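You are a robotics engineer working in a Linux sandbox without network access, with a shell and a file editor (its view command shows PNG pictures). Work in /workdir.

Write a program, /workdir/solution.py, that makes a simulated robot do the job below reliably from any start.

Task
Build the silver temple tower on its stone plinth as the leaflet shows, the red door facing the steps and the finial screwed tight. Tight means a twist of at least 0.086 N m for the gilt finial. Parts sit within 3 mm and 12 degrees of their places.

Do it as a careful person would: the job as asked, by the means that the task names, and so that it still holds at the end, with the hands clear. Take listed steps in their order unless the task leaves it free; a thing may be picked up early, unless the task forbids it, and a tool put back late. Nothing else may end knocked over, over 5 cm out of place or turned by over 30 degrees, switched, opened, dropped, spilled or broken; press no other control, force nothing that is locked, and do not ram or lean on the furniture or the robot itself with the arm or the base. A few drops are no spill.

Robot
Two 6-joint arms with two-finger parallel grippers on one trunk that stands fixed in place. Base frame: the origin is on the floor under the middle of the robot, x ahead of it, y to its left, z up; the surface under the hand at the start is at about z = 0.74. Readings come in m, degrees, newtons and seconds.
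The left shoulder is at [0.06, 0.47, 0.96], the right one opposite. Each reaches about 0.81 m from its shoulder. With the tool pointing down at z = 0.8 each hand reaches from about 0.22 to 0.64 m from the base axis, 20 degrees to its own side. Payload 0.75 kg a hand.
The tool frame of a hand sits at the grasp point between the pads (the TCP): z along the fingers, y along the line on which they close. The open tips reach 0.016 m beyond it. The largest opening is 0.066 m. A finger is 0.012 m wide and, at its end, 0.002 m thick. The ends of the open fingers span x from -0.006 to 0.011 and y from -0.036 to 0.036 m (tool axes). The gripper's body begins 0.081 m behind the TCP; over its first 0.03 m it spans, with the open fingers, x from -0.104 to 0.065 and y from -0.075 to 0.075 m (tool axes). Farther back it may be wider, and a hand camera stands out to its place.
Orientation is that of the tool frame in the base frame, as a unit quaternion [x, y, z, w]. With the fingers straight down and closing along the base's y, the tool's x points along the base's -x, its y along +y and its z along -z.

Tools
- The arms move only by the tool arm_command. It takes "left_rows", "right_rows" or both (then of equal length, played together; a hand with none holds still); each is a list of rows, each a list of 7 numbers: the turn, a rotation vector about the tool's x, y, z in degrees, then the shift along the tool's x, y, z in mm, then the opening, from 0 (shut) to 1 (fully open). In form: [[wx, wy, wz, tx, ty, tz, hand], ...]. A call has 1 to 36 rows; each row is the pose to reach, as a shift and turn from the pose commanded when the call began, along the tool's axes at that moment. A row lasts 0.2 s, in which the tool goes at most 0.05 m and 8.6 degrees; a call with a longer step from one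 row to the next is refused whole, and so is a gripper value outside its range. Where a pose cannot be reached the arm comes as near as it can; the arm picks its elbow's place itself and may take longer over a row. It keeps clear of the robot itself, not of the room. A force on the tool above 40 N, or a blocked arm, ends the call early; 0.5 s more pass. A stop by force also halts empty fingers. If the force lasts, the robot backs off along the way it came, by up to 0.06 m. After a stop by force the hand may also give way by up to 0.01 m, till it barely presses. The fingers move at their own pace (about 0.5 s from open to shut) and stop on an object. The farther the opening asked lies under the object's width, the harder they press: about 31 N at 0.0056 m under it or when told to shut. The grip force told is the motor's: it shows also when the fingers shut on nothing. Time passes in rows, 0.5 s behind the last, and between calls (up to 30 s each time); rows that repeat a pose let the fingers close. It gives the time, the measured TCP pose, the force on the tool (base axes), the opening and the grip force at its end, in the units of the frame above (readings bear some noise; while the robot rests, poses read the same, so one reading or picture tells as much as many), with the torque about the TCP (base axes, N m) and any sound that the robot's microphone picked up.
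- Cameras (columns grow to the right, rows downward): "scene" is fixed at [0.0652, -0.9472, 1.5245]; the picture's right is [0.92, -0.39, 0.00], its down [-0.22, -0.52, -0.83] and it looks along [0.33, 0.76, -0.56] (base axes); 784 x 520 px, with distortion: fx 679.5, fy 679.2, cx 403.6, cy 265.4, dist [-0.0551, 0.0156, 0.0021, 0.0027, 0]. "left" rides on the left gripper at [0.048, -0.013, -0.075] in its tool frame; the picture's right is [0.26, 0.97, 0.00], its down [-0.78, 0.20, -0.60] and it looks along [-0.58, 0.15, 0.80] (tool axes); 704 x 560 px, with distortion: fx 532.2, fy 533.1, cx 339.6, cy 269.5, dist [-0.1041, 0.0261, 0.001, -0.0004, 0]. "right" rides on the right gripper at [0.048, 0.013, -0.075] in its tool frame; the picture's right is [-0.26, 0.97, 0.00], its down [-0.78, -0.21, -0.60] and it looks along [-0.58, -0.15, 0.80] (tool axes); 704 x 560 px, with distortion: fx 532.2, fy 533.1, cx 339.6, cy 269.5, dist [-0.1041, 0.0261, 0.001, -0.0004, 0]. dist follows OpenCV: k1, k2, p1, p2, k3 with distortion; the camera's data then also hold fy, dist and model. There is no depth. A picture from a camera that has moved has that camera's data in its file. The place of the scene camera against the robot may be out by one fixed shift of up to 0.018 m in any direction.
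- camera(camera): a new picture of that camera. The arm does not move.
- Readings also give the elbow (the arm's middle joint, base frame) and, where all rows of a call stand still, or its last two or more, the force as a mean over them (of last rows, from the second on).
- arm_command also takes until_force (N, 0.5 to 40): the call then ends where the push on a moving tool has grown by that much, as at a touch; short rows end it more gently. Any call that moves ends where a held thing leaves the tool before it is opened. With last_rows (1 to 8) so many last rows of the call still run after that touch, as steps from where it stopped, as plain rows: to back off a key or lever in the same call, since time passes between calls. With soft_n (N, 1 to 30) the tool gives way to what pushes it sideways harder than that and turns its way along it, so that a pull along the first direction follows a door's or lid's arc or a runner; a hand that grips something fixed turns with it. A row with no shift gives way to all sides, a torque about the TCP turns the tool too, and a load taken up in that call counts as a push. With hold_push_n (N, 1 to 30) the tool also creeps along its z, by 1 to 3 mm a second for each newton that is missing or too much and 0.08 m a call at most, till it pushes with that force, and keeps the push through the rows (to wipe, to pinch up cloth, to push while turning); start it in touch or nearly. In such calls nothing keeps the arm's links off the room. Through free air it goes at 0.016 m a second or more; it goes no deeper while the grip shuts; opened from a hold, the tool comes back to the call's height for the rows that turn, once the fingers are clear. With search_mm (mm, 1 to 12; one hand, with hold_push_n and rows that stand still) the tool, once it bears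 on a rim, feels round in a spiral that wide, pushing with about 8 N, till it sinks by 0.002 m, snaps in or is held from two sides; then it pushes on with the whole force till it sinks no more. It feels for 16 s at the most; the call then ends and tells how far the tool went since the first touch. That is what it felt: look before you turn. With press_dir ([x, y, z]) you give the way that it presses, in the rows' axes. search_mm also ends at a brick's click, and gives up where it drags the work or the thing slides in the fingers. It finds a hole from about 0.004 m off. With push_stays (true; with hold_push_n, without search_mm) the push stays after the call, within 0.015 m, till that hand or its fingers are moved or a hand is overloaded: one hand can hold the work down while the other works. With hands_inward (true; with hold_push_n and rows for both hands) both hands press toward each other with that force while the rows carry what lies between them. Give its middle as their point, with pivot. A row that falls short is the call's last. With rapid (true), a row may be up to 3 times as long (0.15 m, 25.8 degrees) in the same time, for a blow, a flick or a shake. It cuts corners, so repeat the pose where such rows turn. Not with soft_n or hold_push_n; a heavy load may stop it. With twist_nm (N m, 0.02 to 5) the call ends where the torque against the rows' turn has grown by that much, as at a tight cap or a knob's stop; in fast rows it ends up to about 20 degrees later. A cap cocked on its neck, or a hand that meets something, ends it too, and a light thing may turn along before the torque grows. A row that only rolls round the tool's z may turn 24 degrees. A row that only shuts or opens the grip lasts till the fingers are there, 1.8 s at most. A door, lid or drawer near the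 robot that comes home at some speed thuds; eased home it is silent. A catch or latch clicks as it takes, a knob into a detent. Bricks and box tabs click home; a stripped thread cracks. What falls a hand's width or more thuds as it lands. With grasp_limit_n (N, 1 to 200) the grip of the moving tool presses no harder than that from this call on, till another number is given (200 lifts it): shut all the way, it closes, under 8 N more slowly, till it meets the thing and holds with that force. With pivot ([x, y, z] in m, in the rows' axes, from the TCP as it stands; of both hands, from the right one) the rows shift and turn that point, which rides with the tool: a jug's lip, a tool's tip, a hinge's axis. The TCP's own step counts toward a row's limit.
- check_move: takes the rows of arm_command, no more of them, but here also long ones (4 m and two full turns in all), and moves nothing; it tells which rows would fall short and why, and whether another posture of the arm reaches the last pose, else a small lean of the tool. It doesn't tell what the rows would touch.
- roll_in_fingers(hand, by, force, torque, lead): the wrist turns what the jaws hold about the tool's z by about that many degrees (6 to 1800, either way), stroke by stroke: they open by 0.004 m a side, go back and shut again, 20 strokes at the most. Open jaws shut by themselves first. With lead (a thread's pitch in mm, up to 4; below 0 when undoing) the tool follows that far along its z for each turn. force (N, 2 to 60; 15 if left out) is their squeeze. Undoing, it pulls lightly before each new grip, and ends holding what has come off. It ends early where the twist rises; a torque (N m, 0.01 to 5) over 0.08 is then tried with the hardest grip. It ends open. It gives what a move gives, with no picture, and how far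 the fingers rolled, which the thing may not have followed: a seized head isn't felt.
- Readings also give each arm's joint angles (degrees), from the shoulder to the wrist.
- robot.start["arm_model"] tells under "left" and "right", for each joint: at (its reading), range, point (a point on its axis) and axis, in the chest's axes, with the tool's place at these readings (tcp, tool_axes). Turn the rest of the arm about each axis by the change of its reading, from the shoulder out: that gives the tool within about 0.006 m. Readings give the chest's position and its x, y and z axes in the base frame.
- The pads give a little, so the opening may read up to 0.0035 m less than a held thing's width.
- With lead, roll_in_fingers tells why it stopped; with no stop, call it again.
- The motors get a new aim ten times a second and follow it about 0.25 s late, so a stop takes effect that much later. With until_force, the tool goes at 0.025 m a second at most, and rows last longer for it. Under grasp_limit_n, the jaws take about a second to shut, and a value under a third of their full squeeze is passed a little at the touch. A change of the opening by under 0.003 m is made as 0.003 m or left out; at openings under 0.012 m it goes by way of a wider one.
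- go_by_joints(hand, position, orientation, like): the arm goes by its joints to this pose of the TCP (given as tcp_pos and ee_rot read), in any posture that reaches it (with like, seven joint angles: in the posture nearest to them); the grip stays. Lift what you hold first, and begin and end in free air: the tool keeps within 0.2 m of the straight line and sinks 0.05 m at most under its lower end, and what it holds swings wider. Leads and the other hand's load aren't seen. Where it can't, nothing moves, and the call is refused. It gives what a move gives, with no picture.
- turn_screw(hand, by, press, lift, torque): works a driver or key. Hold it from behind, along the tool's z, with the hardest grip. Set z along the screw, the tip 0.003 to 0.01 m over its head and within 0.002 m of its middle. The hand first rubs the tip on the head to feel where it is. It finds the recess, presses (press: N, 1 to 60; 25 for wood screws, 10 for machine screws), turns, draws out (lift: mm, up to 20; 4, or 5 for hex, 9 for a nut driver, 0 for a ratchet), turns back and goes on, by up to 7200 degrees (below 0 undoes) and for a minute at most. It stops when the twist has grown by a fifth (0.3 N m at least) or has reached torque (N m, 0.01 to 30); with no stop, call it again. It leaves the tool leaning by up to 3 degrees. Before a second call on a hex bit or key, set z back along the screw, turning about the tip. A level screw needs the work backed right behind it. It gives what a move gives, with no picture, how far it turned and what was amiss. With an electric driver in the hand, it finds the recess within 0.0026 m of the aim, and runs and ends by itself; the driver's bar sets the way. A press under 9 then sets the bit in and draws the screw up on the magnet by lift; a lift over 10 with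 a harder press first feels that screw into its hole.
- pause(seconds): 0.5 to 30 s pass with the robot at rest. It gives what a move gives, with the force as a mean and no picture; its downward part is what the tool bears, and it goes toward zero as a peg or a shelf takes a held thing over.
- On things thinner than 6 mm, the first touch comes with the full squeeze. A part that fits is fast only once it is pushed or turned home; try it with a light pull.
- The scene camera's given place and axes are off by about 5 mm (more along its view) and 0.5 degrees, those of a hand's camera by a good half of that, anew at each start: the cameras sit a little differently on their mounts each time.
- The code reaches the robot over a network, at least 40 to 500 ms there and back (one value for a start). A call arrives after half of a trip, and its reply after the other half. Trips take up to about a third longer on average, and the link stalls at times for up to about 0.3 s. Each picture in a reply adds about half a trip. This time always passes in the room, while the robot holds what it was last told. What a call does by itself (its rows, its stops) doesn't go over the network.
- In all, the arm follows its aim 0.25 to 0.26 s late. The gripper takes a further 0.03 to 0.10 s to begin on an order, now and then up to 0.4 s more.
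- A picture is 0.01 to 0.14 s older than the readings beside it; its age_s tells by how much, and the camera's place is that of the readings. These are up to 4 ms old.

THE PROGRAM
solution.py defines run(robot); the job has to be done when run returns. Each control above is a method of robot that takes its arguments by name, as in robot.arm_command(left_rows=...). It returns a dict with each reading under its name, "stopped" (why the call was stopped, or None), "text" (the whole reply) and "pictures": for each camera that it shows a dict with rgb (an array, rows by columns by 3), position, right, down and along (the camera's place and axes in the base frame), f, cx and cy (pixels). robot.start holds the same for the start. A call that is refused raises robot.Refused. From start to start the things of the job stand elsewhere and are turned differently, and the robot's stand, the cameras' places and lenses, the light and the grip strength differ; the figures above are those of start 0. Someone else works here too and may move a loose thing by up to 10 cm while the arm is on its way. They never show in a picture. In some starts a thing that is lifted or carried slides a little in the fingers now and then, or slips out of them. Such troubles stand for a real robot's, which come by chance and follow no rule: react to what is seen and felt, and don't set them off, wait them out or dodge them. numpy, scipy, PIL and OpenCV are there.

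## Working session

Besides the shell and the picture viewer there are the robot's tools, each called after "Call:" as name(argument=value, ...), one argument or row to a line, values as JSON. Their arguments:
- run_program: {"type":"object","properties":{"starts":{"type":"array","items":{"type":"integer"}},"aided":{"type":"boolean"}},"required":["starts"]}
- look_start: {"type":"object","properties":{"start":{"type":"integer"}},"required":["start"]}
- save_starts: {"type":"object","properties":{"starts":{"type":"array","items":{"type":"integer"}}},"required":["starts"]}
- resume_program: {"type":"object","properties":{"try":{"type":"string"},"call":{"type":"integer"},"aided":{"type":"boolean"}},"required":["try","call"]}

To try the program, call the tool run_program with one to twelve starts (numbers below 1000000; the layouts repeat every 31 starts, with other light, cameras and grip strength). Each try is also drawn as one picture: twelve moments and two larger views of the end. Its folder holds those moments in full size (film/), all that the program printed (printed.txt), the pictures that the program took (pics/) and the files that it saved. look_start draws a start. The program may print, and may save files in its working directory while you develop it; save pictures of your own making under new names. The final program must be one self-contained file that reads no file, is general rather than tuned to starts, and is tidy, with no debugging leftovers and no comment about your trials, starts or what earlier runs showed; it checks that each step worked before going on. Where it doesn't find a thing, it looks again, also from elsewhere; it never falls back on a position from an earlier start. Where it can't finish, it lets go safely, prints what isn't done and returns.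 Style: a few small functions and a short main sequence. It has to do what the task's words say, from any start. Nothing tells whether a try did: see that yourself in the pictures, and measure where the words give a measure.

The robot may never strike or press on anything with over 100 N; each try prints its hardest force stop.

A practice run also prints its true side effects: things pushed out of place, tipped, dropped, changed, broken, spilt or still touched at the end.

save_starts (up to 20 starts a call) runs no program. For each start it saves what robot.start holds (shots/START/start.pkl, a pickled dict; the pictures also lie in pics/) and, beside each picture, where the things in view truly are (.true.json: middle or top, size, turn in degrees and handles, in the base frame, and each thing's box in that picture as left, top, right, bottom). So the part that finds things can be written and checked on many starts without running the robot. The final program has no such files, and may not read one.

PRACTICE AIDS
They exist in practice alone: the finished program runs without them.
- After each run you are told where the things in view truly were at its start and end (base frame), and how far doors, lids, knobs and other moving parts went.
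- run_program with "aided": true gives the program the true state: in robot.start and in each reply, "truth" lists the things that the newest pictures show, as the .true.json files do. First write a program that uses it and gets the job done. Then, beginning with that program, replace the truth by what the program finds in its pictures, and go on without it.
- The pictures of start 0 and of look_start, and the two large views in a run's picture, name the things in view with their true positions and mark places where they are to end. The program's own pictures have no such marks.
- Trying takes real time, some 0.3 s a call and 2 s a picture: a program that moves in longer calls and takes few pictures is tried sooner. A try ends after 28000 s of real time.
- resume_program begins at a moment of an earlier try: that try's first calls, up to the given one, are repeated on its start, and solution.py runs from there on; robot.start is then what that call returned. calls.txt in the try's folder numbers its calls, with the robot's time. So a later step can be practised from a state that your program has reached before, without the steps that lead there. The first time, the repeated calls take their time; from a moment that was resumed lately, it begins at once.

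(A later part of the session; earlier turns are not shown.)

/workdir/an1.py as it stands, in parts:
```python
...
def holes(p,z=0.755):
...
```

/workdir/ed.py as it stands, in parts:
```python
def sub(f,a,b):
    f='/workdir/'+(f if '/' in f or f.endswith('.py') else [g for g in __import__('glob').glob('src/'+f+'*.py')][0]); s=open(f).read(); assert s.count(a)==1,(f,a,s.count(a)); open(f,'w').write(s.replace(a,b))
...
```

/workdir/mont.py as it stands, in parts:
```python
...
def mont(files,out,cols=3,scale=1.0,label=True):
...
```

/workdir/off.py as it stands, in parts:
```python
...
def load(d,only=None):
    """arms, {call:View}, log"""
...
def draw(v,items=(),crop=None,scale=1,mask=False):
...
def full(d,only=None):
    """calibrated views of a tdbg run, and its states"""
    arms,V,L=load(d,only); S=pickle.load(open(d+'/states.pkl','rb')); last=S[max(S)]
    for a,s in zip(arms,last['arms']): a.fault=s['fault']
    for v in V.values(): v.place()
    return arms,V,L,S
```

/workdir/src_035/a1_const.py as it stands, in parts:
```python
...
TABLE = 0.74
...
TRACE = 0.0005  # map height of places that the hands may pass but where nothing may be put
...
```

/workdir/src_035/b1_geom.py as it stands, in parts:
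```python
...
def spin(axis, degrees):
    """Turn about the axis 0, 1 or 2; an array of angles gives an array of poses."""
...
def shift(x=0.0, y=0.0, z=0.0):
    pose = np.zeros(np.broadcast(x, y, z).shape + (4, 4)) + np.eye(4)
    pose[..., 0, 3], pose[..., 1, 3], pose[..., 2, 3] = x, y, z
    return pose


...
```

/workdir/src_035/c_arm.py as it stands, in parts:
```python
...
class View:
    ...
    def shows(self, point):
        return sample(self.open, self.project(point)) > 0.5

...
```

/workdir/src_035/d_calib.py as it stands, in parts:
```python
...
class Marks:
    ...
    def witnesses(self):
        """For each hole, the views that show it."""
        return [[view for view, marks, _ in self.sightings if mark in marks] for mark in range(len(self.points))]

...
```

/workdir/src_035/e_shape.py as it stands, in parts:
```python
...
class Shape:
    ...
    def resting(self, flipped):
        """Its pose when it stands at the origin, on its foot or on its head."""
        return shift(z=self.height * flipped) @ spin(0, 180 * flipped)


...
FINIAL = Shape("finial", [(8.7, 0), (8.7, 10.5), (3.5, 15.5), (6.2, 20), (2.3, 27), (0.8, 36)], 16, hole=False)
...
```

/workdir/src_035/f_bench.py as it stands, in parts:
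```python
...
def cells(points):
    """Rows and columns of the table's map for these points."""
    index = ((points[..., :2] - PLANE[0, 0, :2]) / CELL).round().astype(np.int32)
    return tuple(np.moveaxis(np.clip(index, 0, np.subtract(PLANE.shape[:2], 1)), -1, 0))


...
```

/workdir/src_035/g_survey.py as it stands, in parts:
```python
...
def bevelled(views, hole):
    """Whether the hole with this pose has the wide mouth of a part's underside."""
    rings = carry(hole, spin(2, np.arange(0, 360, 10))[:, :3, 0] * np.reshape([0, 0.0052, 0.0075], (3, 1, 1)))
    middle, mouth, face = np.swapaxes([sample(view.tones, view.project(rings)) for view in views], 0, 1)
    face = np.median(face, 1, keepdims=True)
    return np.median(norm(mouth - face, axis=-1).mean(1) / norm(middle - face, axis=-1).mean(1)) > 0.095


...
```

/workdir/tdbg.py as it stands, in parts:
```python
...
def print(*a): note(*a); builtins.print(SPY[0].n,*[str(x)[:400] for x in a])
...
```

View /workdir/v/a.png

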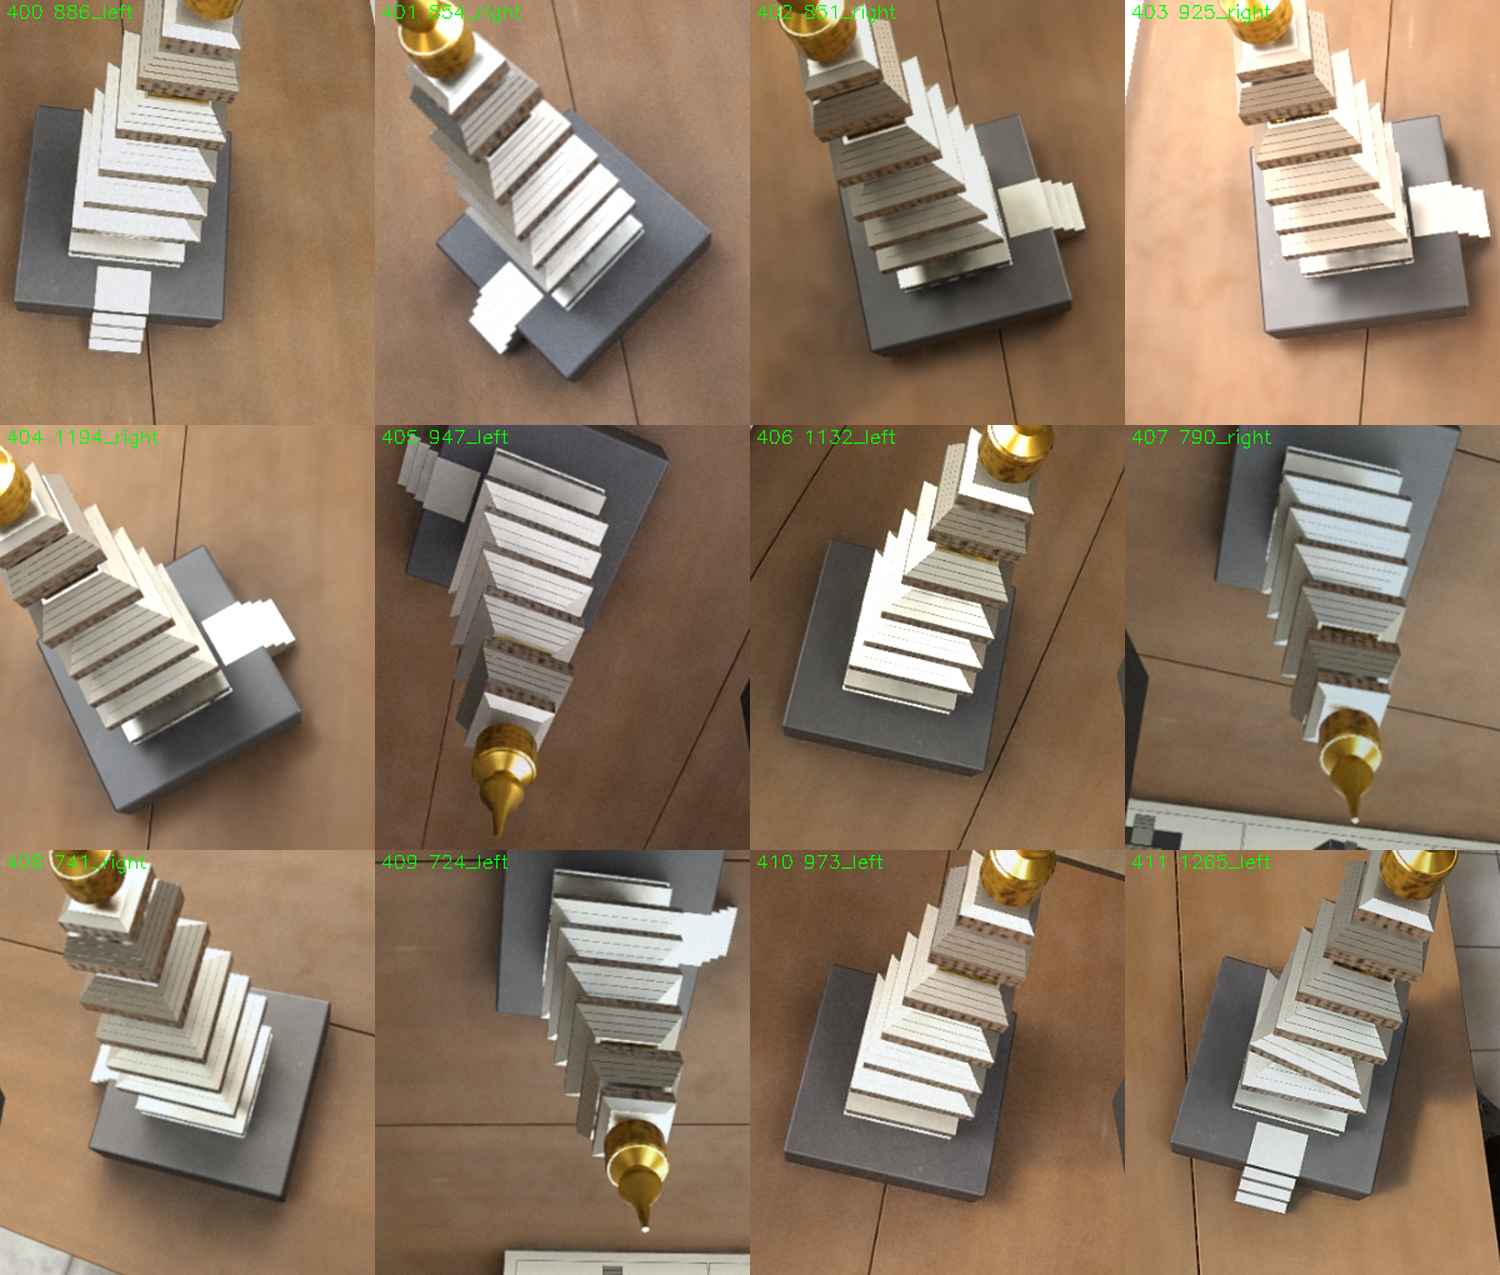

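```bash
cd /workdir && cat xd.py tdbg.py g4.py why.py; for s in 342 345 349 355 356; do echo == $s; grep -n -E "Trying again|DROP|Not done" runs/034_start$s/printed.txt | cut -c1-150 | tail -12; done
```

```text
DROPS={'terrace':2,'shrine room':1,'widest roof':2,'wide roof':1,'medium roof':1}
_sight=sight_rod
def sight_rod(bench, arm, goal):
    n=arm.held.shape.name; rng=np.random.default_rng(SPY[0].n)
    if DROPS.get(n):
        DROPS[n]-=1; low=rng.random()<.4; H=Heights(bench)
        for k in range(500):
            off=spin(2,rng.uniform(0,360))[:2,0]*rng.uniform(.03,.085); h=ABOVE
            if low and k<400: off=(bench.plinth@spin(2,90*rng.integers(4)))[:2,:2]@[rng.uniform(.055,.072),rng.uniform(-.05,.05)]; h=.075
            j=arm.joints_for(tool_over(arm,goal,h,*off))
            if H.clear(arm,j[None],WIDEST,True)[0]: break
        bench.travel(arm,j); arm.set_grip(WIDEST); arm.held=None; bench.mishaps.clear()
        raise Mishap('DROP %s h %.2f'%(n,h))
    if not sum(DROPS.values()): put_back(bench,arm); raise RuntimeError('test over')
    return _sight(bench, arm, goal)
import base64
import builtins
NOTES=open('notes.txt','w')
def note(*a): builtins.print('%4d'%SPY[0].n,*a,file=NOTES,flush=True)
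def print(*a): note(*a); builtins.print(SPY[0].n,*[str(x)[:400] for x in a])
SPY=[]; STATES={}; RESUME=None; KINDS={k.name:k for k in TOWER+[FINIAL]}
def pack(t): return t and (t.shape.name,t.pose,t.door_known)
def unpack(t): return t and Thing(KINDS[t[0]],t[1],t[2])
def checkpoint(B,extra=None):
    s={k:v for k,v in vars(B).items() if k not in('robot','arms','things','todo')}
    if B.ground is not None: s['ground']=__import__('zlib').compress(B.ground.tobytes())
    STATES[SPY[0].n]=copy.deepcopy(dict(bench=s,things=[pack(t) for t in B.things],todo=len(B.todo),extra=extra,arms=[{k:(pack(v) if k=='held' else v) for k,v in vars(a).items() if k!='robot'} for a in B.arms]))
def restore(robot,S):
    B=Bench.__new__(Bench); vars(B).update(S['bench']); B.robot=robot; B.things=[unpack(t) for t in S['things']]; B.todo=(TOWER+[FINIAL])[13-S['todo']:]; B.arms=[]
    if B.ground is not None: B.ground=np.frombuffer(__import__('zlib').decompress(B.ground),np.float32).reshape(PLANE.shape[:2]).copy()
    for d in S['arms']:
        a=Arm.__new__(Arm); vars(a).update(d); a.held=unpack(a.held); a.robot=robot; B.arms.append(a)
    return B
_advance=advance
def advance(B): checkpoint(B); _advance(B)
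_run=run
def run(robot):
    robot=Spy(robot); SPY.append(robot)
    try:
        if RESUME: S=pickle.loads(base64.b64decode(RESUME)); resumed(restore(robot,S),S['extra'])
        else: _run(robot)
    except Exception as e: print('CRASH',traceback.format_exc(limit=-3))
    finally: robot.camera(camera='scene'); dump(); pickle.dump(STATES,open('states.pkl','wb'))
"""g4.py run call : redo the survey that ended at this call, and plan the next move"""
from why import *
d=glob.glob('runs/'+sys.argv[1])[0]; c=int(sys.argv[2])
L=pickle.load(open(d+'/log.pkl','rb')); calls=[l[1] for l in L[1:] if l[0]=='camera' and l[1]<=c][-18:]
arms,V,L,S=full(d,only=calls); B=restore(d,calls[0]); vs=[V[k] for k in calls]
t=time.time(); identify(B,vs); print('identify',round(time.time()-t))
T={t['name']:t for v in vs for t in (v.truth or [])}
for th in B.things:
    if th.shape is B.todo[0] or abs(th.pose[2,2])<.99 and th.shape is not FINIAL:
        print(th.shape.name,th.middle().round(4),'yaw',round(yaw_of(th.pose)),'tilt',np.degrees(np.arccos(th.pose[2,2])).round(),[(t['centre'],t['yaw'],t['tilt']) for n,t in T.items() if n.replace('silver ','').replace('gilt ','')==th.shape.name])
        try:
            m=toward_rod(B,th); g=th.pose@m.hand; print('move',m.arm.side,'tool tilt',np.degrees(np.arcsin(g[2,0])).round(),'pads',np.degrees(np.arcsin(g[2,1])).round(),g[:3,3],'->',m.goal[:3,3],m.goal[2,2].round(2))
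        except Mishap as e: print(e)
if B.level()<.05:
    s,m=plan_slide(B); print('slide',s,[t.shape.name for t in in_the_way(B,s)])
"""why.py run call name : which constraint stops each hold"""
from off import *
import zlib,tr
K={k.name:k for k in TOWER+[FINIAL]}
def restore(d,call):
    S=pickle.load(open(d+'/states.pkl','rb')); S=S[max(k for k in S if k<=call)]; L=pickle.load(open(d+'/log.pkl','rb')); r=Fake(); r.start=dict(L[0][1],pictures=L[0][2]); B=Bench(r)
    vars(B).update(S['bench']); B.things=[Thing(K[n],p,k) for n,p,k in S['things']]; B.todo=(TOWER+[FINIAL])[13-S['todo']:]
    B.ground=np.frombuffer(zlib.decompress(B.ground),np.float32).reshape(PLANE.shape[:2]).copy()
    for a,s in zip(B.arms,S['arms']): a.fault=s['fault']; a.goal=a.aim=a.joints=s['goal']
    return B
def why(B,th,skews=(0,)):
    H=Heights(B,th); print(th.shape.name,th.middle().round(3),round(yaw_of(th.pose)))
    az=yaw_of(th.pose@spin(1,-90))+np.array([0,180]) if th.lying() else yaw_of(th.pose)+np.arange(0,360,90)
    for a in B.arms:
      for z in az:
       for sk in skews:
        row=[]
        for t in range(-50,51,10):
            g,op=th.pose@hold(th,z+sk,t),min(2*th.shape.half*abs(spin(2,sk)[0,:2]).sum()+.01,WIDEST); s=''
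            for h in (0,.03,.06):
                q=a.joints_for(lifted(g,op,h)); bad=np.flatnonzero((q<LOWEST)|(q>HIGHEST))
                if len(bad): s='q%d=%d'%(bad[0]+1,q[bad[0]]); break
                w,tl=(a.root()@p for p in links(a.side,q+a.fault[:6]))
                for n,P,m in(('B',carry(tl,GRIPPER),(.01,.005)),('S',carry(w,SLEEVE),(.01,.005)),('F',carry(tl,fingers(op).reshape(-1,3)),(.002,0))):
                    if not H.avoids(P,*m): s+=n+('g' if (P[:,2]<=H.under(P,m[0])+m[1]).any() else 's')
                if s: break
            row.append('%-7s'%(s or 'OK'))
        if any(r[0]!='q' for r in row): print(a.side[0],'%4d'%wrap(z+sk),''.join(row))
if __name__=='__main__':
    B=restore(glob.glob('runs/'+sys.argv[1])[0],int(sys.argv[2]))
    for th in B.things:
        if th.shape.name.startswith(sys.argv[3]): why(B,th,tuple(map(int,sys.argv[4:])) or (0,))
== 342
1:75 Trying again, as DROP terrace h 0.24.
2:142 Trying again, as DROP terrace h 0.24.
3:298 Trying again, as DROP shrine room h 0.24.
4:347 Trying again, as the shrine room cannot be taken where it is.
5:399 Trying again, as the shrine room cannot be taken where it is.
6:451 Trying again, as the shrine room cannot be taken where it is.
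7:503 Trying again, as the shrine room cannot be taken where it is.
8:555 Trying again, as the shrine room cannot be taken where it is.
9:607 Trying again, as the shrine room cannot be taken where it is.
10:615 Not done: the shrine room is not on the tower, the widest roof is not on the tower, the spacer is not on the tower, the wide roof is not on the
== 345
1:75 Trying again, as DROP terrace h 0.24.
2:304 Trying again, as DROP terrace h 0.24.
3:361 Trying again, as the terrace is not where it should be.
4:440 Trying again, as the terrace is not where it should be.
5:586 Trying again, as DROP shrine room h 0.07.
6:842 Trying again, as the shrine room cannot be taken where it is.
7:905 Trying again, as the shrine room cannot be taken where it is.
8:966 Trying again, as the shrine room cannot be taken where it is.
9:1027 Trying again, as the shrine room cannot be taken where it is.
10:1088 Trying again, as the shrine room cannot be taken where it is.
11:1149 Trying again, as the shrine room cannot be taken where it is.
12:1158 Not done: the shrine room is not on the tower, the widest roof is not on the tower, the spacer is not on the tower, the wide roof is not on th
== 349
1:54 Trying again, as DROP terrace h 0.24.
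2:183 Trying again, as DROP terrace h 0.24.
3:429 Trying again, as DROP shrine room h 0.24.
4:482 Trying again, as the shrine room is not where it should be.
5:533 Trying again, as the shrine room cannot be taken where it is.
6:585 Trying again, as the shrine room cannot be taken where it is.
7:637 Trying again, as the shrine room cannot be taken where it is.
8:693 Trying again, as the shrine room is not where it should be.
9:747 Trying again, as the shrine room is not where it should be.
10:755 Not done: the shrine room is not on the tower, the widest roof is not on the tower, the spacer is not on the tower, the wide roof is not on the
== 355
2:160 Trying again, as the terrace is not between the pads, which are 13 mm apart.
3:363 Trying again, as DROP terrace h 0.07.
4:484 Trying again, as the terrace is not where it should be.
6:706 Trying again, as stopped in row 6 (right hand): the held thing left the tool; the commanded pose is now the measured one.
7:782 Trying again, as DROP shrine room h 0.07.
8:1033 Trying again, as the shrine room cannot be taken where it is.
9:1097 Trying again, as the shrine room cannot be taken where it is.
10:1161 Trying again, as the shrine room cannot be taken where it is.
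11:1225 Trying again, as the shrine room cannot be taken where it is.
12:1278 Trying again, as the shrine room cannot be taken where it is.
13:1330 Trying again, as the shrine room cannot be taken where it is.
14:1338 Not done: the shrine room is not on the tower, the widest roof is not on the tower, the spacer is not on the tower, the wide roof is not on th
== 356
1:91 Trying again, as DROP terrace h 0.24.
2:153 Trying again, as DROP terrace h 0.24.
3:267 Trying again, as DROP shrine room h 0.07.
4:321 Trying again, as the shrine room is not where it should be.
5:375 Trying again, as the shrine room is not where it should be.
6:430 Trying again, as the shrine room is not where it should be.
7:485 Trying again, as the shrine room is not where it should be.
8:540 Trying again, as the shrine room is not where it should be.
9:594 Trying again, as the shrine room is not where it should be.
10:602 Not done: the shrine room is not on the tower, the widest roof is not on the tower, the spacer is not on the tower, the wide roof is not on the
```

```bash
cd /workdir && for x in "342 607" "345 1149" "349 637" "355 1330" "356 594"; do set -- $x; (echo "== $1"; timeout 500 python3 g4.py 034_start$1 $2 2>&1 | tail -6; python3 why.py 034_start$1 $2 shrine 2>&1 | tail -8) > /tmp/g_$1.txt & done; wait; cat /tmp/g_342.txt /tmp/g_345.txt /tmp/g_349.txt /tmp/g_355.txt /tmp/g_356.txt; nproc
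```

```text
== 342
    stray finial [([0.486, 0.261, 0.749], 2.86), ([0.486, 0.261, 0.749], 2.86), ([0.486, 0.26, 0.749], 2.85), ([0.49, 0.265, 0.74], 2.39), ([0.455, -0.342, 0.749], 1.4), ([0.455, -0.342, 0.749], 1.4), ([0.455, -0.341, 0.749], 1.39), ([0.458, -0.351, 0.74], 1.37), ([0.257, -0.434, 0.749], 0.74)]
    found 12 of 12 plinth [0.378 0.061] 122
identify 82
shrine room [ 0.3252 -0.4505  0.7414] yaw 116 tilt 153.0 [([0.204, 0.021, 0.757], 115.0, 90)]
the shrine room cannot be taken where it is
slide [0. 0.] []
shrine room [ 0.325 -0.45   0.741] 116
r  116 BgFg   BgFg   Bg     OK     OK     OK     OK     OK     OK     BgFg   BgFg   
r -153 q3=164 q3=162 BgFg   q5=8   q5=13  OK     OK     Fg     BgFg   BgFg   BgFg   
r  -63 BgFg   BgFg   Bg     OK     OK     OK     OK     OK     Bg     BgFg   BgFg   
r   26 BgFg   BgFg   BgFg   Fg     OK     OK     q5=13  q5=9   BsFg   q3=162 q3=164 
== 345
    sits shrine [0.6  0.46 0.12 0.32 0.1  0.37 0.05 0.08 0.2  0.09] 0.16
    stray finial [([0.265, 0.064, 0.749], 2.66), ([0.265, 0.064, 0.749], 2.66), ([0.265, 0.064, 0.749], 2.66), ([0.271, 0.067, 0.74], 2.18), ([0.34, -0.384, 0.749], 1.18), ([0.34, -0.385, 0.749], 1.18), ([0.348, -0.388, 0.749], 1.18), ([0.473, -0.14, 0.74], 0.97), ([0.196, -0.344, 0.749], 0.92)]
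    found 11 of 11 plinth [ 0.364 -0.061] 93
identify 71
widest roof [0.4705 0.1878 0.7485] yaw 60 tilt 0.0 [([0.472, 0.184, 0.748], 150.0, 0)]
move left tool tilt 37.0 pads 0.0 [0.4661 0.1802 0.7566] -> [ 0.3637 -0.0613  0.812 ] 1.0
shrine room [ 0.33  -0.476  0.742] 80
r   80 Bg     Bg     Bg     OK     OK     OK     OK     Fg     BgFg   BgFg   BgFg   
r  170 q3=166 q3=163 q4=-163q5=7   OK     OK     OK     OK     Bg     BgFg   BgFg   
r  -99 BgFg   BgFg   BgFg   Fg     OK     OK     OK     OK     OK     OK     Bg     
r   -9 q6=-176q6=-176q6=-176q6=-175q6=-174OK     q5=14  q5=8   q4=-163q3=163 q3=166 
== 349
    stray finial [([0.372, 0.169, 0.749], 3.04), ([0.372, 0.169, 0.749], 3.04), ([0.372, 0.169, 0.749], 3.04), ([0.366, 0.172, 0.74], 2.62), ([0.471, -0.486, 0.749], 1.36), ([0.472, -0.486, 0.749], 1.36), ([0.471, -0.485, 0.749], 1.34), ([0.25, 0.337, 0.749], 1.07), ([0.252, 0.332, 0.749], 0.96)]
    found 12 of 12 plinth [ 0.361 -0.046] 162
identify 79
shrine room [0.3996 0.4718 0.746 ] yaw -86 tilt 173.0 [([0.34, -0.122, 0.757], 178.0, 90)]
the shrine room cannot be taken where it is
slide [0. 0.] []
shrine room [0.4   0.472 0.746] -87
l  -86 Bg     Bg     Bg     OK     OK     OK     OK     OK     BgFg   BgFg   BgFg   
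l   93 BgFg   BgFg   BgFg   OK     OK     OK     OK     OK     OK     OK     Bg     
l -176 q4=-175q4=-174q4=-170q5=3   OK     OK     OK     Fg     BgFg   BgFg   BgFg   
== 355
    stray finial [([0.369, 0.189, 0.749], 3.14), ([0.369, 0.189, 0.749], 3.14), ([0.369, 0.189, 0.749], 3.14), ([0.375, 0.19, 0.74], 2.61), ([0.452, -0.346, 0.749], 1.72), ([0.452, -0.346, 0.749], 1.67), ([0.413, -0.34, 0.749], 1.6), ([0.413, -0.341, 0.749], 1.6), ([0.413, -0.341, 0.749], 1.6)]
    found 12 of 12 plinth [0.373 0.065] 177
identify 96
shrine room [ 0.3169 -0.4512  0.7417] yaw 53 tilt 152.0 [([0.252, 0.133, 0.757], -44.0, 90)]
the shrine room cannot be taken where it is
slide [0. 0.] []
shrine room [ 0.317 -0.451  0.742] 53
r   52 BgFg   BgFg   BgFg   OK     OK     OK     OK     Fg     BgFg   BgFg   BgFg   
r  142 q6=-176BgFg   BgFg   Fg     OK     OK     OK     Fg     BgFg   BgFg   BgFg   
r -127 q6=176 BgFg   BgFg   Fg     OK     OK     OK     OK     BgFg   BgFg   BgFg   
r  -37 BgFg   BgFg   Fg     Fg     OK     OK     OK     Fg     BsFg   BgFg   BgFg   
== 356
    stray finial [([0.336, 0.19, 0.749], 2.36), ([0.336, 0.19, 0.749], 2.36), ([0.336, 0.19, 0.749], 2.36), ([0.33, 0.187, 0.74], 2.06), ([0.362, 0.447, 0.74], 1.32), ([0.209, -0.339, 0.749], 1.12), ([0.209, -0.339, 0.749], 1.12), ([0.211, -0.251, 0.749], 1.1), ([0.211, -0.248, 0.749], 1.08)]
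    found 12 of 12 plinth [0.376 0.06 ] -17
identify 80
shrine room [ 0.3262 -0.4042  0.7413] yaw 24 tilt 9.0 [([0.464, 0.042, 0.757], 30.0, 90)]
the shrine room cannot be taken where it is
slide [0. 0.] []
shrine room [0.36  0.451 0.747] -86
l  -85 OK     OK     OK     OK     OK     OK     OK     OK     OK     OK     Bg     
l    4 q6=-177q6=-177q6=-176q6=-176q6=-174OK     OK     q5=5   q5=12  q4=-162q3=160 
l   94 Bg     OK     OK     OK     OK     OK     OK     OK     OK     OK     Bg     
l -175 q3=160 q4=-162Bg     q5=5   OK     OK     OK     OK     OK     Bg     Bg     
2
```

```bash
cd /workdir && cat dr.py; for r in 025 027 029 030 031 032 033 035; do echo $r $(cat runs/${r}_start*/printed.txt | grep -c "left the tool") $(ls -d runs/${r}_start* | wc -l); done; python3 dr.py 2>&1 | tail -70
```

```text
"""drops: where the held thing left the hand and how it came to rest"""
import pickle,glob,sys,re,numpy as np
for d in sorted(sum([glob.glob('runs/%s*'%a) for a in sys.argv[1:]],[])):
    L=pickle.load(open(d+'/log.pkl','rb')); N=open(d+'/notes.txt').read().splitlines(); C={l[1]:l for l in L[1:]}
    for k,n in enumerate(N):
        if 'Trying' in n and ('left the' in n or 'leaves' in n or 'slip' in n or 'no longer' in n or 'lost' in n or 'between the pads' in n):
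            c=int(n.split()[0]); mv=[m for m in N[:k] if ' MOVE ' in m][-1]; name=re.search(r'MOVE (.*) (left|right)',mv); side=name[2]
            l=C[c] if C[c][0]!='camera' else C[c-1]; z=l[3][side+'_tcp_pos']
            res=[]
            for l in L[1:]:
                if l[0]=='camera' and c<l[1]<c+60:
                    res+=[(t['name'][:22],tuple(t['centre']),t['tilt']) for t in l[3].get('truth') or [] if name[1].split()[0] in t['name'] and t['centre'][2]<.8 and (t['tilt']>3 or 'spacer' not in t['name'])]
            print(d[-3:],c,name[1],mv.split('tilt')[1][:4],'z',z,n[22:70],'|',sorted(set(res))[:2])
025 4 12
027 16 12
029 12 12
030 6 12
031 14 12
032 4 12
033 10 12
035 8 12
```

```bash
cd /workdir && grep -n -A16 "^def find_perched" src/g_survey.py; grep -n -E "perched|stray shrine" runs/034_start{342,345,349,355,356}/notes.txt | cut -c1-330 | awk -F: '{c[$1]++; if(c[$1]<=100) a[$1]=a[$1]"\n"$0} END{for(k in a) print a[k]}' | grep shrine | awk -F: '{c[$1]++; if(c[$1]<=3) print}'; cat ed.py off.py
```

```text
92:def find_perched(bench, marks, shape):
93-    """A part that has come down on or against something else, found by a hole that nothing known explains."""
94-    azimuth, tilt, yaw = np.mgrid[0:360:15, 0:60:7, -45:45:6].reshape(3, -1)
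95-    known, fits = np.array([bench.plinth[:3, 3]] + [thing.middle() for thing in bench.things]), []
96-    for (point, views), flipped in itertools.product(zip(marks.points, marks.witnesses()), (False, True)):
97-        if shape is not FINIAL and len(views) > 2 and norm((known - point)[:, :2], axis=1).min() > 0.012:
98-            holes = shift(*point) @ spin(2, azimuth) @ spin(1, tilt) @ spin(2, yaw)
99-            poses = holes @ shift(z=-shape.height) @ shape.resting(flipped)
100-            best = shape.evidence(views, poses, 2)[0].argmax()
101-            pose, quality = shape.fit(views, poses[best], [0.0005, 0.0005, 0.0005, 2, 2, 2], 1)
102-            note('perched', shape.name, point.round(3), len(views), flipped, 'tilt', np.degrees(np.arccos(pose[2, 2])).round(), round(quality, 2), bevelled(views, holes[best]))
103-            fits.append((pose, quality - 0.1 * (flipped != bevelled(views, holes[best]))))
104-    pose, quality = max(fits, key=lambda fit: fit[1], default=(None, 0))
105-    return [Thing(shape, pose)] if quality > CRISP else []
106-
107-
108-def covered(bench, margin):
runs/034_start349/notes.txt:156: 478 perched shrine room [0.401 0.47  0.762] 3 False tilt 7.0 0.77 True
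runs/034_start349/notes.txt:157: 478 perched shrine room [0.401 0.47  0.762] 3 True tilt 173.0 0.77 True
runs/034_start349/notes.txt:158: 478 perched shrine room [0.316 0.39  0.765] 3 False tilt 47.0 -0.16 True
runs/034_start356/notes.txt:111: 317 perched shrine room [0.276 0.444 0.764] 4 False tilt 45.0 -0.16 True
runs/034_start356/notes.txt:112: 317 perched shrine room [0.276 0.444 0.764] 4 True tilt 135.0 -0.16 True
runs/034_start356/notes.txt:113: 317 perched shrine room [0.361 0.449 0.762] 3 False tilt 8.0 0.53 True
runs/034_start355/notes.txt:303:1021 perched shrine room [ 0.322 -0.304  0.755] 9 False tilt 18.0 0.47 False
runs/034_start355/notes.txt:304:1021 perched shrine room [ 0.322 -0.304  0.755] 9 True tilt 162.0 0.47 False
runs/034_start355/notes.txt:305:1021 perched shrine room [ 0.321 -0.375  0.755] 5 False tilt 19.0 0.52 False
runs/034_start345/notes.txt:251: 834 perched shrine room [0.267 0.442 0.765] 4 False tilt 42.0 0.01 True
runs/034_start345/notes.txt:252: 834 perched shrine room [0.267 0.442 0.765] 4 True tilt 138.0 0.01 True
runs/034_start345/notes.txt:253: 834 perched shrine room [ 0.331 -0.402  0.756] 4 False tilt 13.0 0.42 False
runs/034_start342/notes.txt:123: 347 perched shrine room [ 0.325 -0.303  0.755] 7 False tilt 6.0 0.37 False
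runs/034_start342/notes.txt:124: 347 perched shrine room [ 0.325 -0.303  0.755] 7 True tilt 173.0 0.37 False
runs/034_start342/notes.txt:125: 347 perched shrine room [ 0.325 -0.373  0.756] 4 False tilt 22.0 0.49 False
def sub(f,a,b):
    f='/workdir/'+(f if '/' in f or f.endswith('.py') else [g for g in __import__('glob').glob('src/'+f+'*.py')][0]); s=open(f).read(); assert s.count(a)==1,(f,a,s.count(a)); open(f,'w').write(s.replace(a,b))
def cut(f,a,b,new):
    """replace from marker a up to (not including) marker b (None = end)"""
    f=__import__('glob').glob('/workdir/src/'+f+'*.py')[0]; s=open(f).read(); assert s.count(a)==1,(f,a,s.count(a)); i=s.index(a); j=s.index(b,i+1) if b else len(s); open(f,'w').write(s[:i]+new+s[j:])
"""offline helpers: load the current source and replay logged pictures"""
import glob,pickle,sys,types,os,time
import numpy as np,cv2
sys.modules['sol']=sol=types.ModuleType('sol')
exec(compile(''.join(open(f).read() for f in sorted(glob.glob('/workdir/src/*.py'))),'sol','exec'),sol.__dict__)
sol.note=lambda *a: print('   ',*a)
from sol import *
from mont import mont
from tr import truth
np.set_printoptions(precision=4,suppress=True,linewidth=170)
class Fake: pass
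wrap=lambda d,p=360:(d+p/2)%p-p/2
def load(d,only=None):
    """arms, {call:View}, log"""
    L=pickle.load(open(d+'/log.pkl','rb')); r=Fake(); r.start=dict(L[0][1],pictures=L[0][2])
    arms={s:Arm(r,s) for s in('left','right')}; V={}; names=sorted(glob.glob(d+'/pics/*_left.png')+glob.glob(d+'/pics/*_right.png'),key=lambda f:int(f.split('/')[-1].split('_')[0]))[-sum(l[0]=='camera' and l[2]['camera']!='scene' for l in L[1:]):]; k=0
    for l in L[1:]:
        if l[0]=='camera' and l[2]['camera']=='scene': pass
        elif l[0]=='camera' and only is not None and l[1] not in only: k+=1
        elif l[0]=='camera':
            s=l[2]['camera']; p=dict(l[4][s],rgb=cv2.imread(names[k])[...,::-1].copy()); V[l[1]]=View(arms[s],p); V[l[1]].truth=l[3].get('truth'); V[l[1]].file=names[k]; k+=1
        elif l[0]=='note': pass
        else:
            for a in arms.values(): a.read(l[3])
    return list(arms.values()),V,L
def draw(v,items=(),crop=None,scale=1,mask=False):
    im=cv2.resize(np.ascontiguousarray(v.rgb[...,::-1]),None,fx=scale,fy=scale,interpolation=cv2.INTER_CUBIC)
    if mask:
        cv2.drawContours(im,cv2.findContours(cv2.resize(v.open,None,fx=scale,fy=scale).astype(np.uint8),cv2.RETR_LIST,cv2.CHAIN_APPROX_SIMPLE)[0],-1,(255,0,255),1)
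    for sh,pose in items:
        E=sh.edges; rays=carry(inv(pose),[v.eye])-E[:,:3]; a,b=(rays*E[:,6:9]).sum(-1)>0,(rays*E[:,9:12]).sum(-1)>0; w=(a^b)+(a&b)*E[:,12]
        for u in (v.project(carry(pose,E[w>0,:3]))+.5)*scale-.5: cv2.circle(im,tuple((u*16).astype(int).tolist()),14,(0,255,0),-1,cv2.LINE_AA,4)
    if crop is not None:
        c=(v.project(np.array(crop[0]))+.5)*scale; im=cv2.getRectSubPix(im,(crop[1],crop[1]),tuple(map(float,c)))
    return im
import re
def surveyed(d):
    """Bench with cached calibration/things, and the 18 survey views"""
    arms,V,L=load(d); vs=list(V.values())[:18]; r=Fake(); r.start=dict(L[0][1],pictures=L[0][2]); B=Bench(r); B.arms=arms
    F,TH,P=pickle.load(open('/workdir/sv.pkl','rb'))[d]; K={k.name:k for k in TOWER}
    for a,f in zip(arms,F): a.fault=f
    for v in vs: v.place()
    B.things=[Thing(K[n],p) for n,p in TH if n in K]; B.plinth=P; B.T=truth(int(re.search(r'start(\d+)',d)[1])%31)
    return B,vs
SV=['runs/010_start0','runs/014_start9']+sorted(glob.glob('runs/015_*'))
def full(d,only=None):
    """calibrated views of a tdbg run, and its states"""
    arms,V,L=load(d,only); S=pickle.load(open(d+'/states.pkl','rb')); last=S[max(S)]
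    for a,s in zip(arms,last['arms']): a.fault=s['fault']
    for v in V.values(): v.place()
    return arms,V,L,S
```

```bash
cd /workdir && python3 - <<'E'
from ed import *
sub('g_',"""    for (point, views), flipped in itertools.product(zip(marks.points, marks.witnesses()), (False, True)):
        if shape is not FINIAL and len(views) > 2 and norm((known - point)[:, :2], axis=1).min() > 0.012:
""","""    holes = zip(marks.points, marks.witnesses(), once_bare(bench, marks.points))
    for (point, views, ours), flipped in itertools.product(holes, (False, True)):
        if ours and shape is not FINIAL and len(views) > 2 and norm((known - point)[:, :2], axis=1).min() > 0.012:
""")
sub('g_',"""            holes = shift(*point) @ spin(2, azimuth) @ spin(1, tilt) @ spin(2, yaw)
            poses = holes @ shift(z=-shape.height) @ shape.resting(flipped)
""","""            mouths = shift(*point) @ spin(2, azimuth) @ spin(1, tilt) @ spin(2, yaw)
            poses = mouths @ shift(z=-shape.height) @ shape.resting(flipped)
""")
sub('g_',"round(quality, 2), bevelled(views, holes[best]))","round(quality, 2), bevelled(views, mouths[best]))")
sub('g_',"(flipped != bevelled(views, holes[best]))","(flipped != bevelled(views, mouths[best]))")
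sub('g_','''def find_perched(''','''def once_bare(bench, points):
    """Which of the points lie where an earlier look showed nothing but wood or the job's own things."""
    return np.zeros(len(points), bool) if bench.ground is None else bench.ground[cells(points)] < TABLE + TRACE / 2


def find_perched(''')
sub('g_',"/ norm(middle - face, axis=-1).mean(1)) > 0.095","/ (norm(middle - face, axis=-1).mean(1) + 1e-6)) > 0.095")
E
for s in 342 345 349 355 356; do grep -n -E "DROP shrine" runs/034_start$s/notes.txt | cut -c1-80; grep -E "found [0-9]+ of" runs/034_start$s/notes.txt | awk '{printf "%s ",$1} END{print ""}'; done; grep -h "sits shrine" runs/03[0-4]_*/notes.txt runs/029*/notes.txt | awk 'NF>8' | cut -c1-140 | head -40
```

```text
110: 298 Trying again, as DROP shrine room h 0.24.
44 128 193 347 399 451 503 555 607 
187: 586 Trying again, as DROP shrine room h 0.07.
44 127 218 286 357 413 493 636 701 766 834 895 958 1019 1080 1141 
143: 429 Trying again, as DROP shrine room h 0.24.
44 107 172 236 303 478 533 585 637 689 743 
239: 782 Trying again, as DROP shrine room h 0.07.
44 152 213 280 351 416 480 537 603 759 832 893 955 1021 1086 1150 1214 1278 1330 
98: 267 Trying again, as DROP shrine room h 0.07.
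44 143 206 317 371 425 480 535 590 
 347 sits shrine [0.52 0.33 0.72 0.64 0.56 0.55 0.25 0.36 0.66 0.42] 0.53
 399 sits shrine [0.5  0.36 0.72 0.63 0.55 0.55 0.24 0.38 0.65 0.42] 0.52
 451 sits shrine [0.51 0.39 0.72 0.64 0.55 0.73 0.55 0.24 0.37 0.65 0.41] 0.55
 503 sits shrine [0.51 0.37 0.72 0.63 0.55 0.72 0.55 0.24 0.36 0.65 0.4 ] 0.55
 555 sits shrine [0.51 0.34 0.72 0.63 0.57 0.55 0.24 0.38 0.65 0.42] 0.53
 607 sits shrine [0.52 0.35 0.72 0.65 0.53 0.72 0.55 0.24 0.37 0.65 0.41] 0.53
 834 sits shrine [0.65 0.29 0.63 0.46 0.12 0.34 0.1  0.36 0.04 0.06 0.2  0.1 ] 0.25
 895 sits shrine [0.65 0.31 0.62 0.61 0.47 0.12 0.32 0.1  0.35 0.04 0.08 0.21 0.09] 0.31
 958 sits shrine [0.66 0.29 0.63 0.45 0.11 0.34 0.1  0.37 0.04 0.07 0.2  0.09] 0.25
1019 sits shrine [0.65 0.29 0.6  0.47 0.12 0.33 0.11 0.36 0.05 0.06 0.21 0.09] 0.25
1080 sits shrine [0.66 0.29 0.63 0.47 0.12 0.35 0.1  0.36 0.05 0.05 0.2  0.1 ] 0.25
1141 sits shrine [0.66 0.29 0.6  0.46 0.12 0.32 0.1  0.37 0.05 0.08 0.2  0.09] 0.25
 478 sits shrine [0.42 0.79 0.52 0.4  0.38 0.61 0.08 0.43 0.18] 0.42
 533 sits shrine [0.41 0.78 0.53 0.4  0.38 0.6  0.09 0.43 0.18] 0.41
 585 sits shrine [0.43 0.78 0.52 0.4  0.37 0.61 0.09 0.42 0.18] 0.42
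 637 sits shrine [0.43 0.78 0.53 0.4  0.38 0.61 0.09 0.43 0.19] 0.43
 689 sits shrine [0.42 0.79 0.53 0.41 0.38 0.6  0.08 0.42 0.18] 0.42
 743 sits shrine [0.43 0.78 0.52 0.4  0.38 0.6  0.08 0.43 0.18] 0.43
1021 sits shrine [0.49 0.32 0.7  0.45 0.55 0.41 0.4  0.21 0.34 0.43 0.25] 0.41
1086 sits shrine [0.49 0.32 0.67 0.44 0.55 0.41 0.4  0.21 0.34 0.42 0.27] 0.41
1150 sits shrine [0.49 0.31 0.67 0.44 0.54 0.41 0.4  0.2  0.34 0.4  0.25] 0.4
1214 sits shrine [0.5  0.32 0.69 0.43 0.55 0.41 0.4  0.21 0.34 0.43 0.25] 0.41
1278 sits shrine [0.5  0.31 0.69 0.45 0.55 0.43 0.4  0.19 0.33 0.4  0.26] 0.4
1330 sits shrine [0.49 0.32 0.68 0.46 0.54 0.42 0.4  0.21 0.34 0.43 0.26] 0.42
 317 sits shrine [0.56 0.39 0.72 0.57 0.56 0.38 0.44 0.23 0.47 0.27 0.55 0.54 0.34] 0.47
 371 sits shrine [0.57 0.39 0.7  0.58 0.56 0.38 0.44 0.22 0.46 0.27 0.55 0.51 0.34] 0.46
 425 sits shrine [0.55 0.41 0.7  0.57 0.57 0.38 0.44 0.23 0.47 0.27 0.55 0.52 0.37] 0.47
 480 sits shrine [0.56 0.41 0.7  0.58 0.56 0.39 0.44 0.22 0.46 0.26 0.55 0.53 0.34] 0.46
 535 sits shrine [0.57 0.41 0.71 0.57 0.56 0.38 0.44 0.22 0.46 0.27 0.54 0.52 0.35] 0.46
 590 sits shrine [0.57 0.4  0.71 0.58 0.56 0.38 0.43 0.23 0.46 0.27 0.55 0.54 0.34] 0.46
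```

```bash
cd /workdir && g() { (echo "== $1"; timeout 280 python3 g4.py 034_start$1 $2 2>&1 | grep -v "stray finial" | tail -6 | cut -c1-260; ) > /tmp/g_$1.txt; }; (g 342 347; g 349 478; g 356 317) & (g 345 834; g 355 1021); wait; cat /tmp/g_342.txt /tmp/g_345.txt /tmp/g_349.txt /tmp/g_355.txt /tmp/g_356.txt
```

```text
== 342
    stray shrine room [([0.215, 0.028, 0.757], 3.99), ([0.215, 0.028, 0.757], 3.99), ([0.188, 0.015, 0.757], 3.99), ([0.652, -0.045, 0.757], 1.15), ([0.68, -0.034, 0.757], 1.15), ([0.68, -0.034, 0.757], 1.15), ([0.645, 0.027, 0.757], 1.14), ([0.674, 0.021, 0.7
    found 12 of 12 plinth [0.379 0.061] 122
identify 31
shrine room [0.2013 0.0213 0.757 ] yaw -155 tilt 90.0 [([0.204, 0.021, 0.757], 115.0, 90)]
move left tool tilt 15.0 pads 0.0 [0.2147 0.0275 0.7642] -> [ 0.2932 -0.0551  0.757 ] 0.0
slide [0. 0.] []
== 345
    plinth [(array([ 0.0077, -0.0056]), array([ 0.356, -0.056]), np.float64(0.53)), (array([ 0.0108, -0.0104]), array([0.684, 0.128]), np.float64(-0.23)), (array([-0.0128,  0.0113]), array([0.16, 0.4 ]), np.float64(-0.69))]
    sits shrine [0.65 0.29 0.63 0.46 0.12 0.34 0.1  0.36 0.04 0.06 0.2  0.1 ] 0.25
    stray shrine room [([0.673, 0.154, 0.757], 1.11), ([0.669, 0.137, 0.757], 1.05), ([0.643, 0.153, 0.757], 1.05), ([0.675, -0.219, 0.757], 0.78), ([0.7, -0.238, 0.757], 0.77), ([0.674, -0.223, 0.757], 0.76), ([0.653, 0.025, 0.757], 0.75), ([0.594, 0.492, 0.7
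    found 11 of 12 plinth [ 0.364 -0.062] 93
identify 31
slide [0. 0.] []
== 349
    stray shrine room [([0.335, -0.138, 0.757], 3.86), ([0.336, -0.108, 0.757], 3.86), ([0.336, -0.108, 0.757], 3.86), ([0.334, -0.138, 0.757], 3.77), ([0.334, -0.108, 0.757], 3.32), ([0.336, -0.138, 0.757], 3.32), ([0.214, -0.155, 0.757], 1.09), ([0.244, -0.1
    found 12 of 12 plinth [ 0.361 -0.045] 161
identify 34
shrine room [ 0.3353 -0.1227  0.757 ] yaw 87 tilt 90.0 [([0.34, -0.122, 0.757], 178.0, 90)]
move right tool tilt 46.0 pads 0.0 [ 0.3341 -0.1456  0.7613] -> [ 0.3306 -0.1556  0.757 ] 0.0
slide [0. 0.] []
== 355
    stray shrine room [([0.261, 0.145, 0.757], 2.71), ([0.241, 0.123, 0.757], 2.71), ([0.241, 0.123, 0.757], 2.71), ([0.648, -0.16, 0.757], 1.04), ([0.648, -0.16, 0.757], 1.04), ([0.622, -0.175, 0.757], 1.04), ([0.66, 0.083, 0.757], 0.98), ([0.631, 0.077, 0.75
    found 12 of 12 plinth [0.373 0.065] 177
identify 36
shrine room [0.2511 0.1343 0.757 ] yaw -134 tilt 90.0 [([0.252, 0.133, 0.757], -44.0, 90)]
move left tool tilt -20.0 pads 0.0 [0.2583 0.1419 0.7661] -> [0.2802 0.1523 0.757 ] 0.0
slide [0. 0.] []
== 356
    stray shrine room [([0.475, 0.032, 0.757], 3.25), ([0.475, 0.032, 0.757], 3.25), ([0.46, 0.058, 0.757], 3.25), ([0.646, -0.077, 0.757], 1.24), ([0.671, -0.09, 0.757], 1.18), ([0.644, -0.077, 0.757], 1.18), ([0.646, -0.131, 0.757], 1.01), ([0.646, -0.131, 0
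    found 12 of 12 plinth [0.376 0.06 ] -17
identify 20
shrine room [0.4672 0.0449 0.757 ] yaw 120 tilt 90.0 [([0.464, 0.042, 0.757], 30.0, 90)]
move left tool tilt -3.0 pads 0.0 [0.472  0.0365 0.7644] -> [0.4774 0.117  0.757 ] 0.0
slide [0.0125 0.0125] ['shrine room']
```

```bash
cd /workdir && cat > near.py <<'E'
"""near.py run call name ... : crops of the thing (by truth) in the survey that ended at this call"""
from why import *
ims=[]
for run,c,name in zip(*[iter(sys.argv[1:])]*3):
    d=glob.glob('runs/'+run)[0]; c=int(c); L=pickle.load(open(d+'/log.pkl','rb')); calls=[l[1] for l in L[1:] if l[0]=='camera' and l[1]<=c][-18:]
    arms,V,L,S=full(d,only=calls); vs=[V[k] for k in calls]
    T=[t for v in vs for t in (v.truth or []) if name in t['name']][-1]; print(run,T['name'],T['centre'],T['yaw'],T['tilt'])
    P=np.array(T['centre']); vs=[v for v in vs if v.shows(P)]; vs=[vs[k] for k in np.linspace(0,len(vs)-1,4).astype(int)]
    ims+=[draw(v,crop=(P,360),scale=2) for v in vs]
mont(ims,'v/a.png',4,1)
E
for s in 319 322 341 346 347 354; do echo == $s; grep -E "Trying again|CRASH" runs/034_start$s/printed.txt | cut -c1-110 | uniq -f1 -c | tail -7; grep -E "found [0-9]+ of" runs/034_start$s/notes.txt | awk '{printf "%s ",$1} END{print ""}'; done
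```

```text
== 319
      1 97 Trying again, as DROP terrace h 0.24.
      1 158 Trying again, as stopped in row 5 (right hand): the held thing left the tool; the commanded pose is now th
      1 291 Trying again, as DROP terrace h 0.24.
      6 342 Trying again, as the terrace cannot be taken where it is.
44 148 211 275 342 394 446 498 550 602 
== 322
      1 78 Trying again, as DROP terrace h 0.24.
      6 130 Trying again, as the terrace is not to be seen.
44 130 182 234 286 338 390 
== 341
      2 651 Trying again, as stopped in row 6 (right hand): the held thing left the tool; the commanded pose is now th
      1 777 Trying again, as the shrine room is not where it should be.
      1 846 Trying again, as DROP shrine room h 0.24.
      2 1012 Trying again, as DROP widest roof h 0.24.
      1 1337 Trying again, as DROP wide roof h 0.24.
      1 1557 Trying again, as DROP medium roof h 0.24.
      6 1611 Trying again, as the medium roof is not where it should be.
44 127 191 257 319 381 444 509 578 703 765 829 899 1064 1130 1194 1390 1607 1662 1717 1772 1827 1882 
== 346
      1 78 Trying again, as DROP terrace h 0.24.
      6 131 Trying again, as the terrace is not to be seen.
44 131 183 235 287 339 391 
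== 347
      1 95 Trying again, as stopped in row 6 (right hand): the held thing left the tool; the commanded pose is now the
      1 161 Trying again, as DROP terrace h 0.07.
      6 214 Trying again, as the terrace cannot be taken where it is.
44 148 214 266 318 370 422 474 
== 354
      1 101 Trying again, as DROP terrace h 0.24.
      6 151 Trying again, as the terrace cannot be taken where it is.
44 151 203 255 307 359 411 
```

```bash
cd /workdir && python3 near.py 034_start345 834 shrine 034_start319 342 terrace 034_start347 214 terrace 034_start354 151 terrace && echo ok
```

```text
034_start345 silver shrine room [0.464, -0.149, 0.757] -44.0 90
034_start319 silver terrace [0.294, 0.002, 0.758] 97.0 180
034_start347 silver terrace [0.227, 0.005, 0.747] -102.0 180Traceback (most recent call last):
  File "/workdir/near.py", line 7, in <module>
    T=[t for v in vs for t in (v.truth or []) if name in t['name']][-1]; print(run,T['name'],T['centre'],T['yaw'],T['tilt'])
      ~~~~~~~~~~~~~~~~~~~~~~~~~~~~~~~~~~~~~~~~~~~~~~~~~~~~~~~~~~~~~^^^^
IndexError: list index out of range
```

```bash
cd /workdir && python3 near.py 034_start345 834 shrine 034_start319 342 terrace 034_start347 214 terrace && echo ok; grep -E "^ *(151|214|342) " runs/034_start354/notes.txt | cut -c1-220 | head -30; grep -E "^ *834 .*stray shrine" runs/034_start345/notes.txt | cut -c1-200
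```

```text
034_start345 silver shrine room [0.464, -0.149, 0.757] -44.0 90
034_start319 silver terrace [0.294, 0.002, 0.758] 97.0 180
034_start347 silver terrace [0.227, 0.005, 0.747] -102.0 180
ok
 151 part terrace [0.587 0.13 ] True 10 dz -1.1 q 1.09
 151 part shrine room [0.262 0.211] False 5 dz -0.3 q 1.55
 151 part widest roof [0.493 0.296] False 8 dz -0.1 q 1.24
 151 part spacer [0.35  0.027] False 9 dz 0.0 q 1.43
 151 part wide roof [ 0.235 -0.195] False 6 dz 0.2 q 1.13
 151 part spacer [0.249 0.381] False 3 dz 0.4 q 1.49
 151 part medium roof [0.362 0.14 ] False 9 dz -0.1 q 1.41
 151 part spacer [0.613 0.401] False 4 dz 0.4 q 1.17
 151 part narrow roof [ 0.311 -0.168] False 7 dz 0.2 q 1.04
 151 part spacer [ 0.253 -0.09 ] False 10 dz 0.2 q 1.42
 151 part narrowest roof [ 0.361 -0.036] False 11 dz 0.0 q 1.0
 151 part crown block [ 0.577 -0.044] False 10 dz 0.3 q 1.23
 151 plinth [(array([ 0.0034, -0.0039]), array([0.464, 0.152]), np.float64(0.77)), (array([-0.0085,  0.0113]), array([0.176, 0.34 ]), np.float64(-0.62)), (array([-0.0098, -0.0112]), array([0.164, 0.24 ]), np.float64(-0.5
 151 stray finial [([0.268, -0.049, 0.749], 3.55), ([0.268, -0.049, 0.749], 3.55), ([0.268, -0.049, 0.749], 3.55), ([0.272, -0.044, 0.74], 2.59), ([0.418, -0.342, 0.749], 1.71), ([0.418, -0.342, 0.749], 1.71), ([0.427, -
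 151 found 13 of 13 plinth [0.467 0.148] -8
 151 slide [0.02 0.04] left ['terrace']
 151 Trying again, as the terrace cannot be taken where it is.
```

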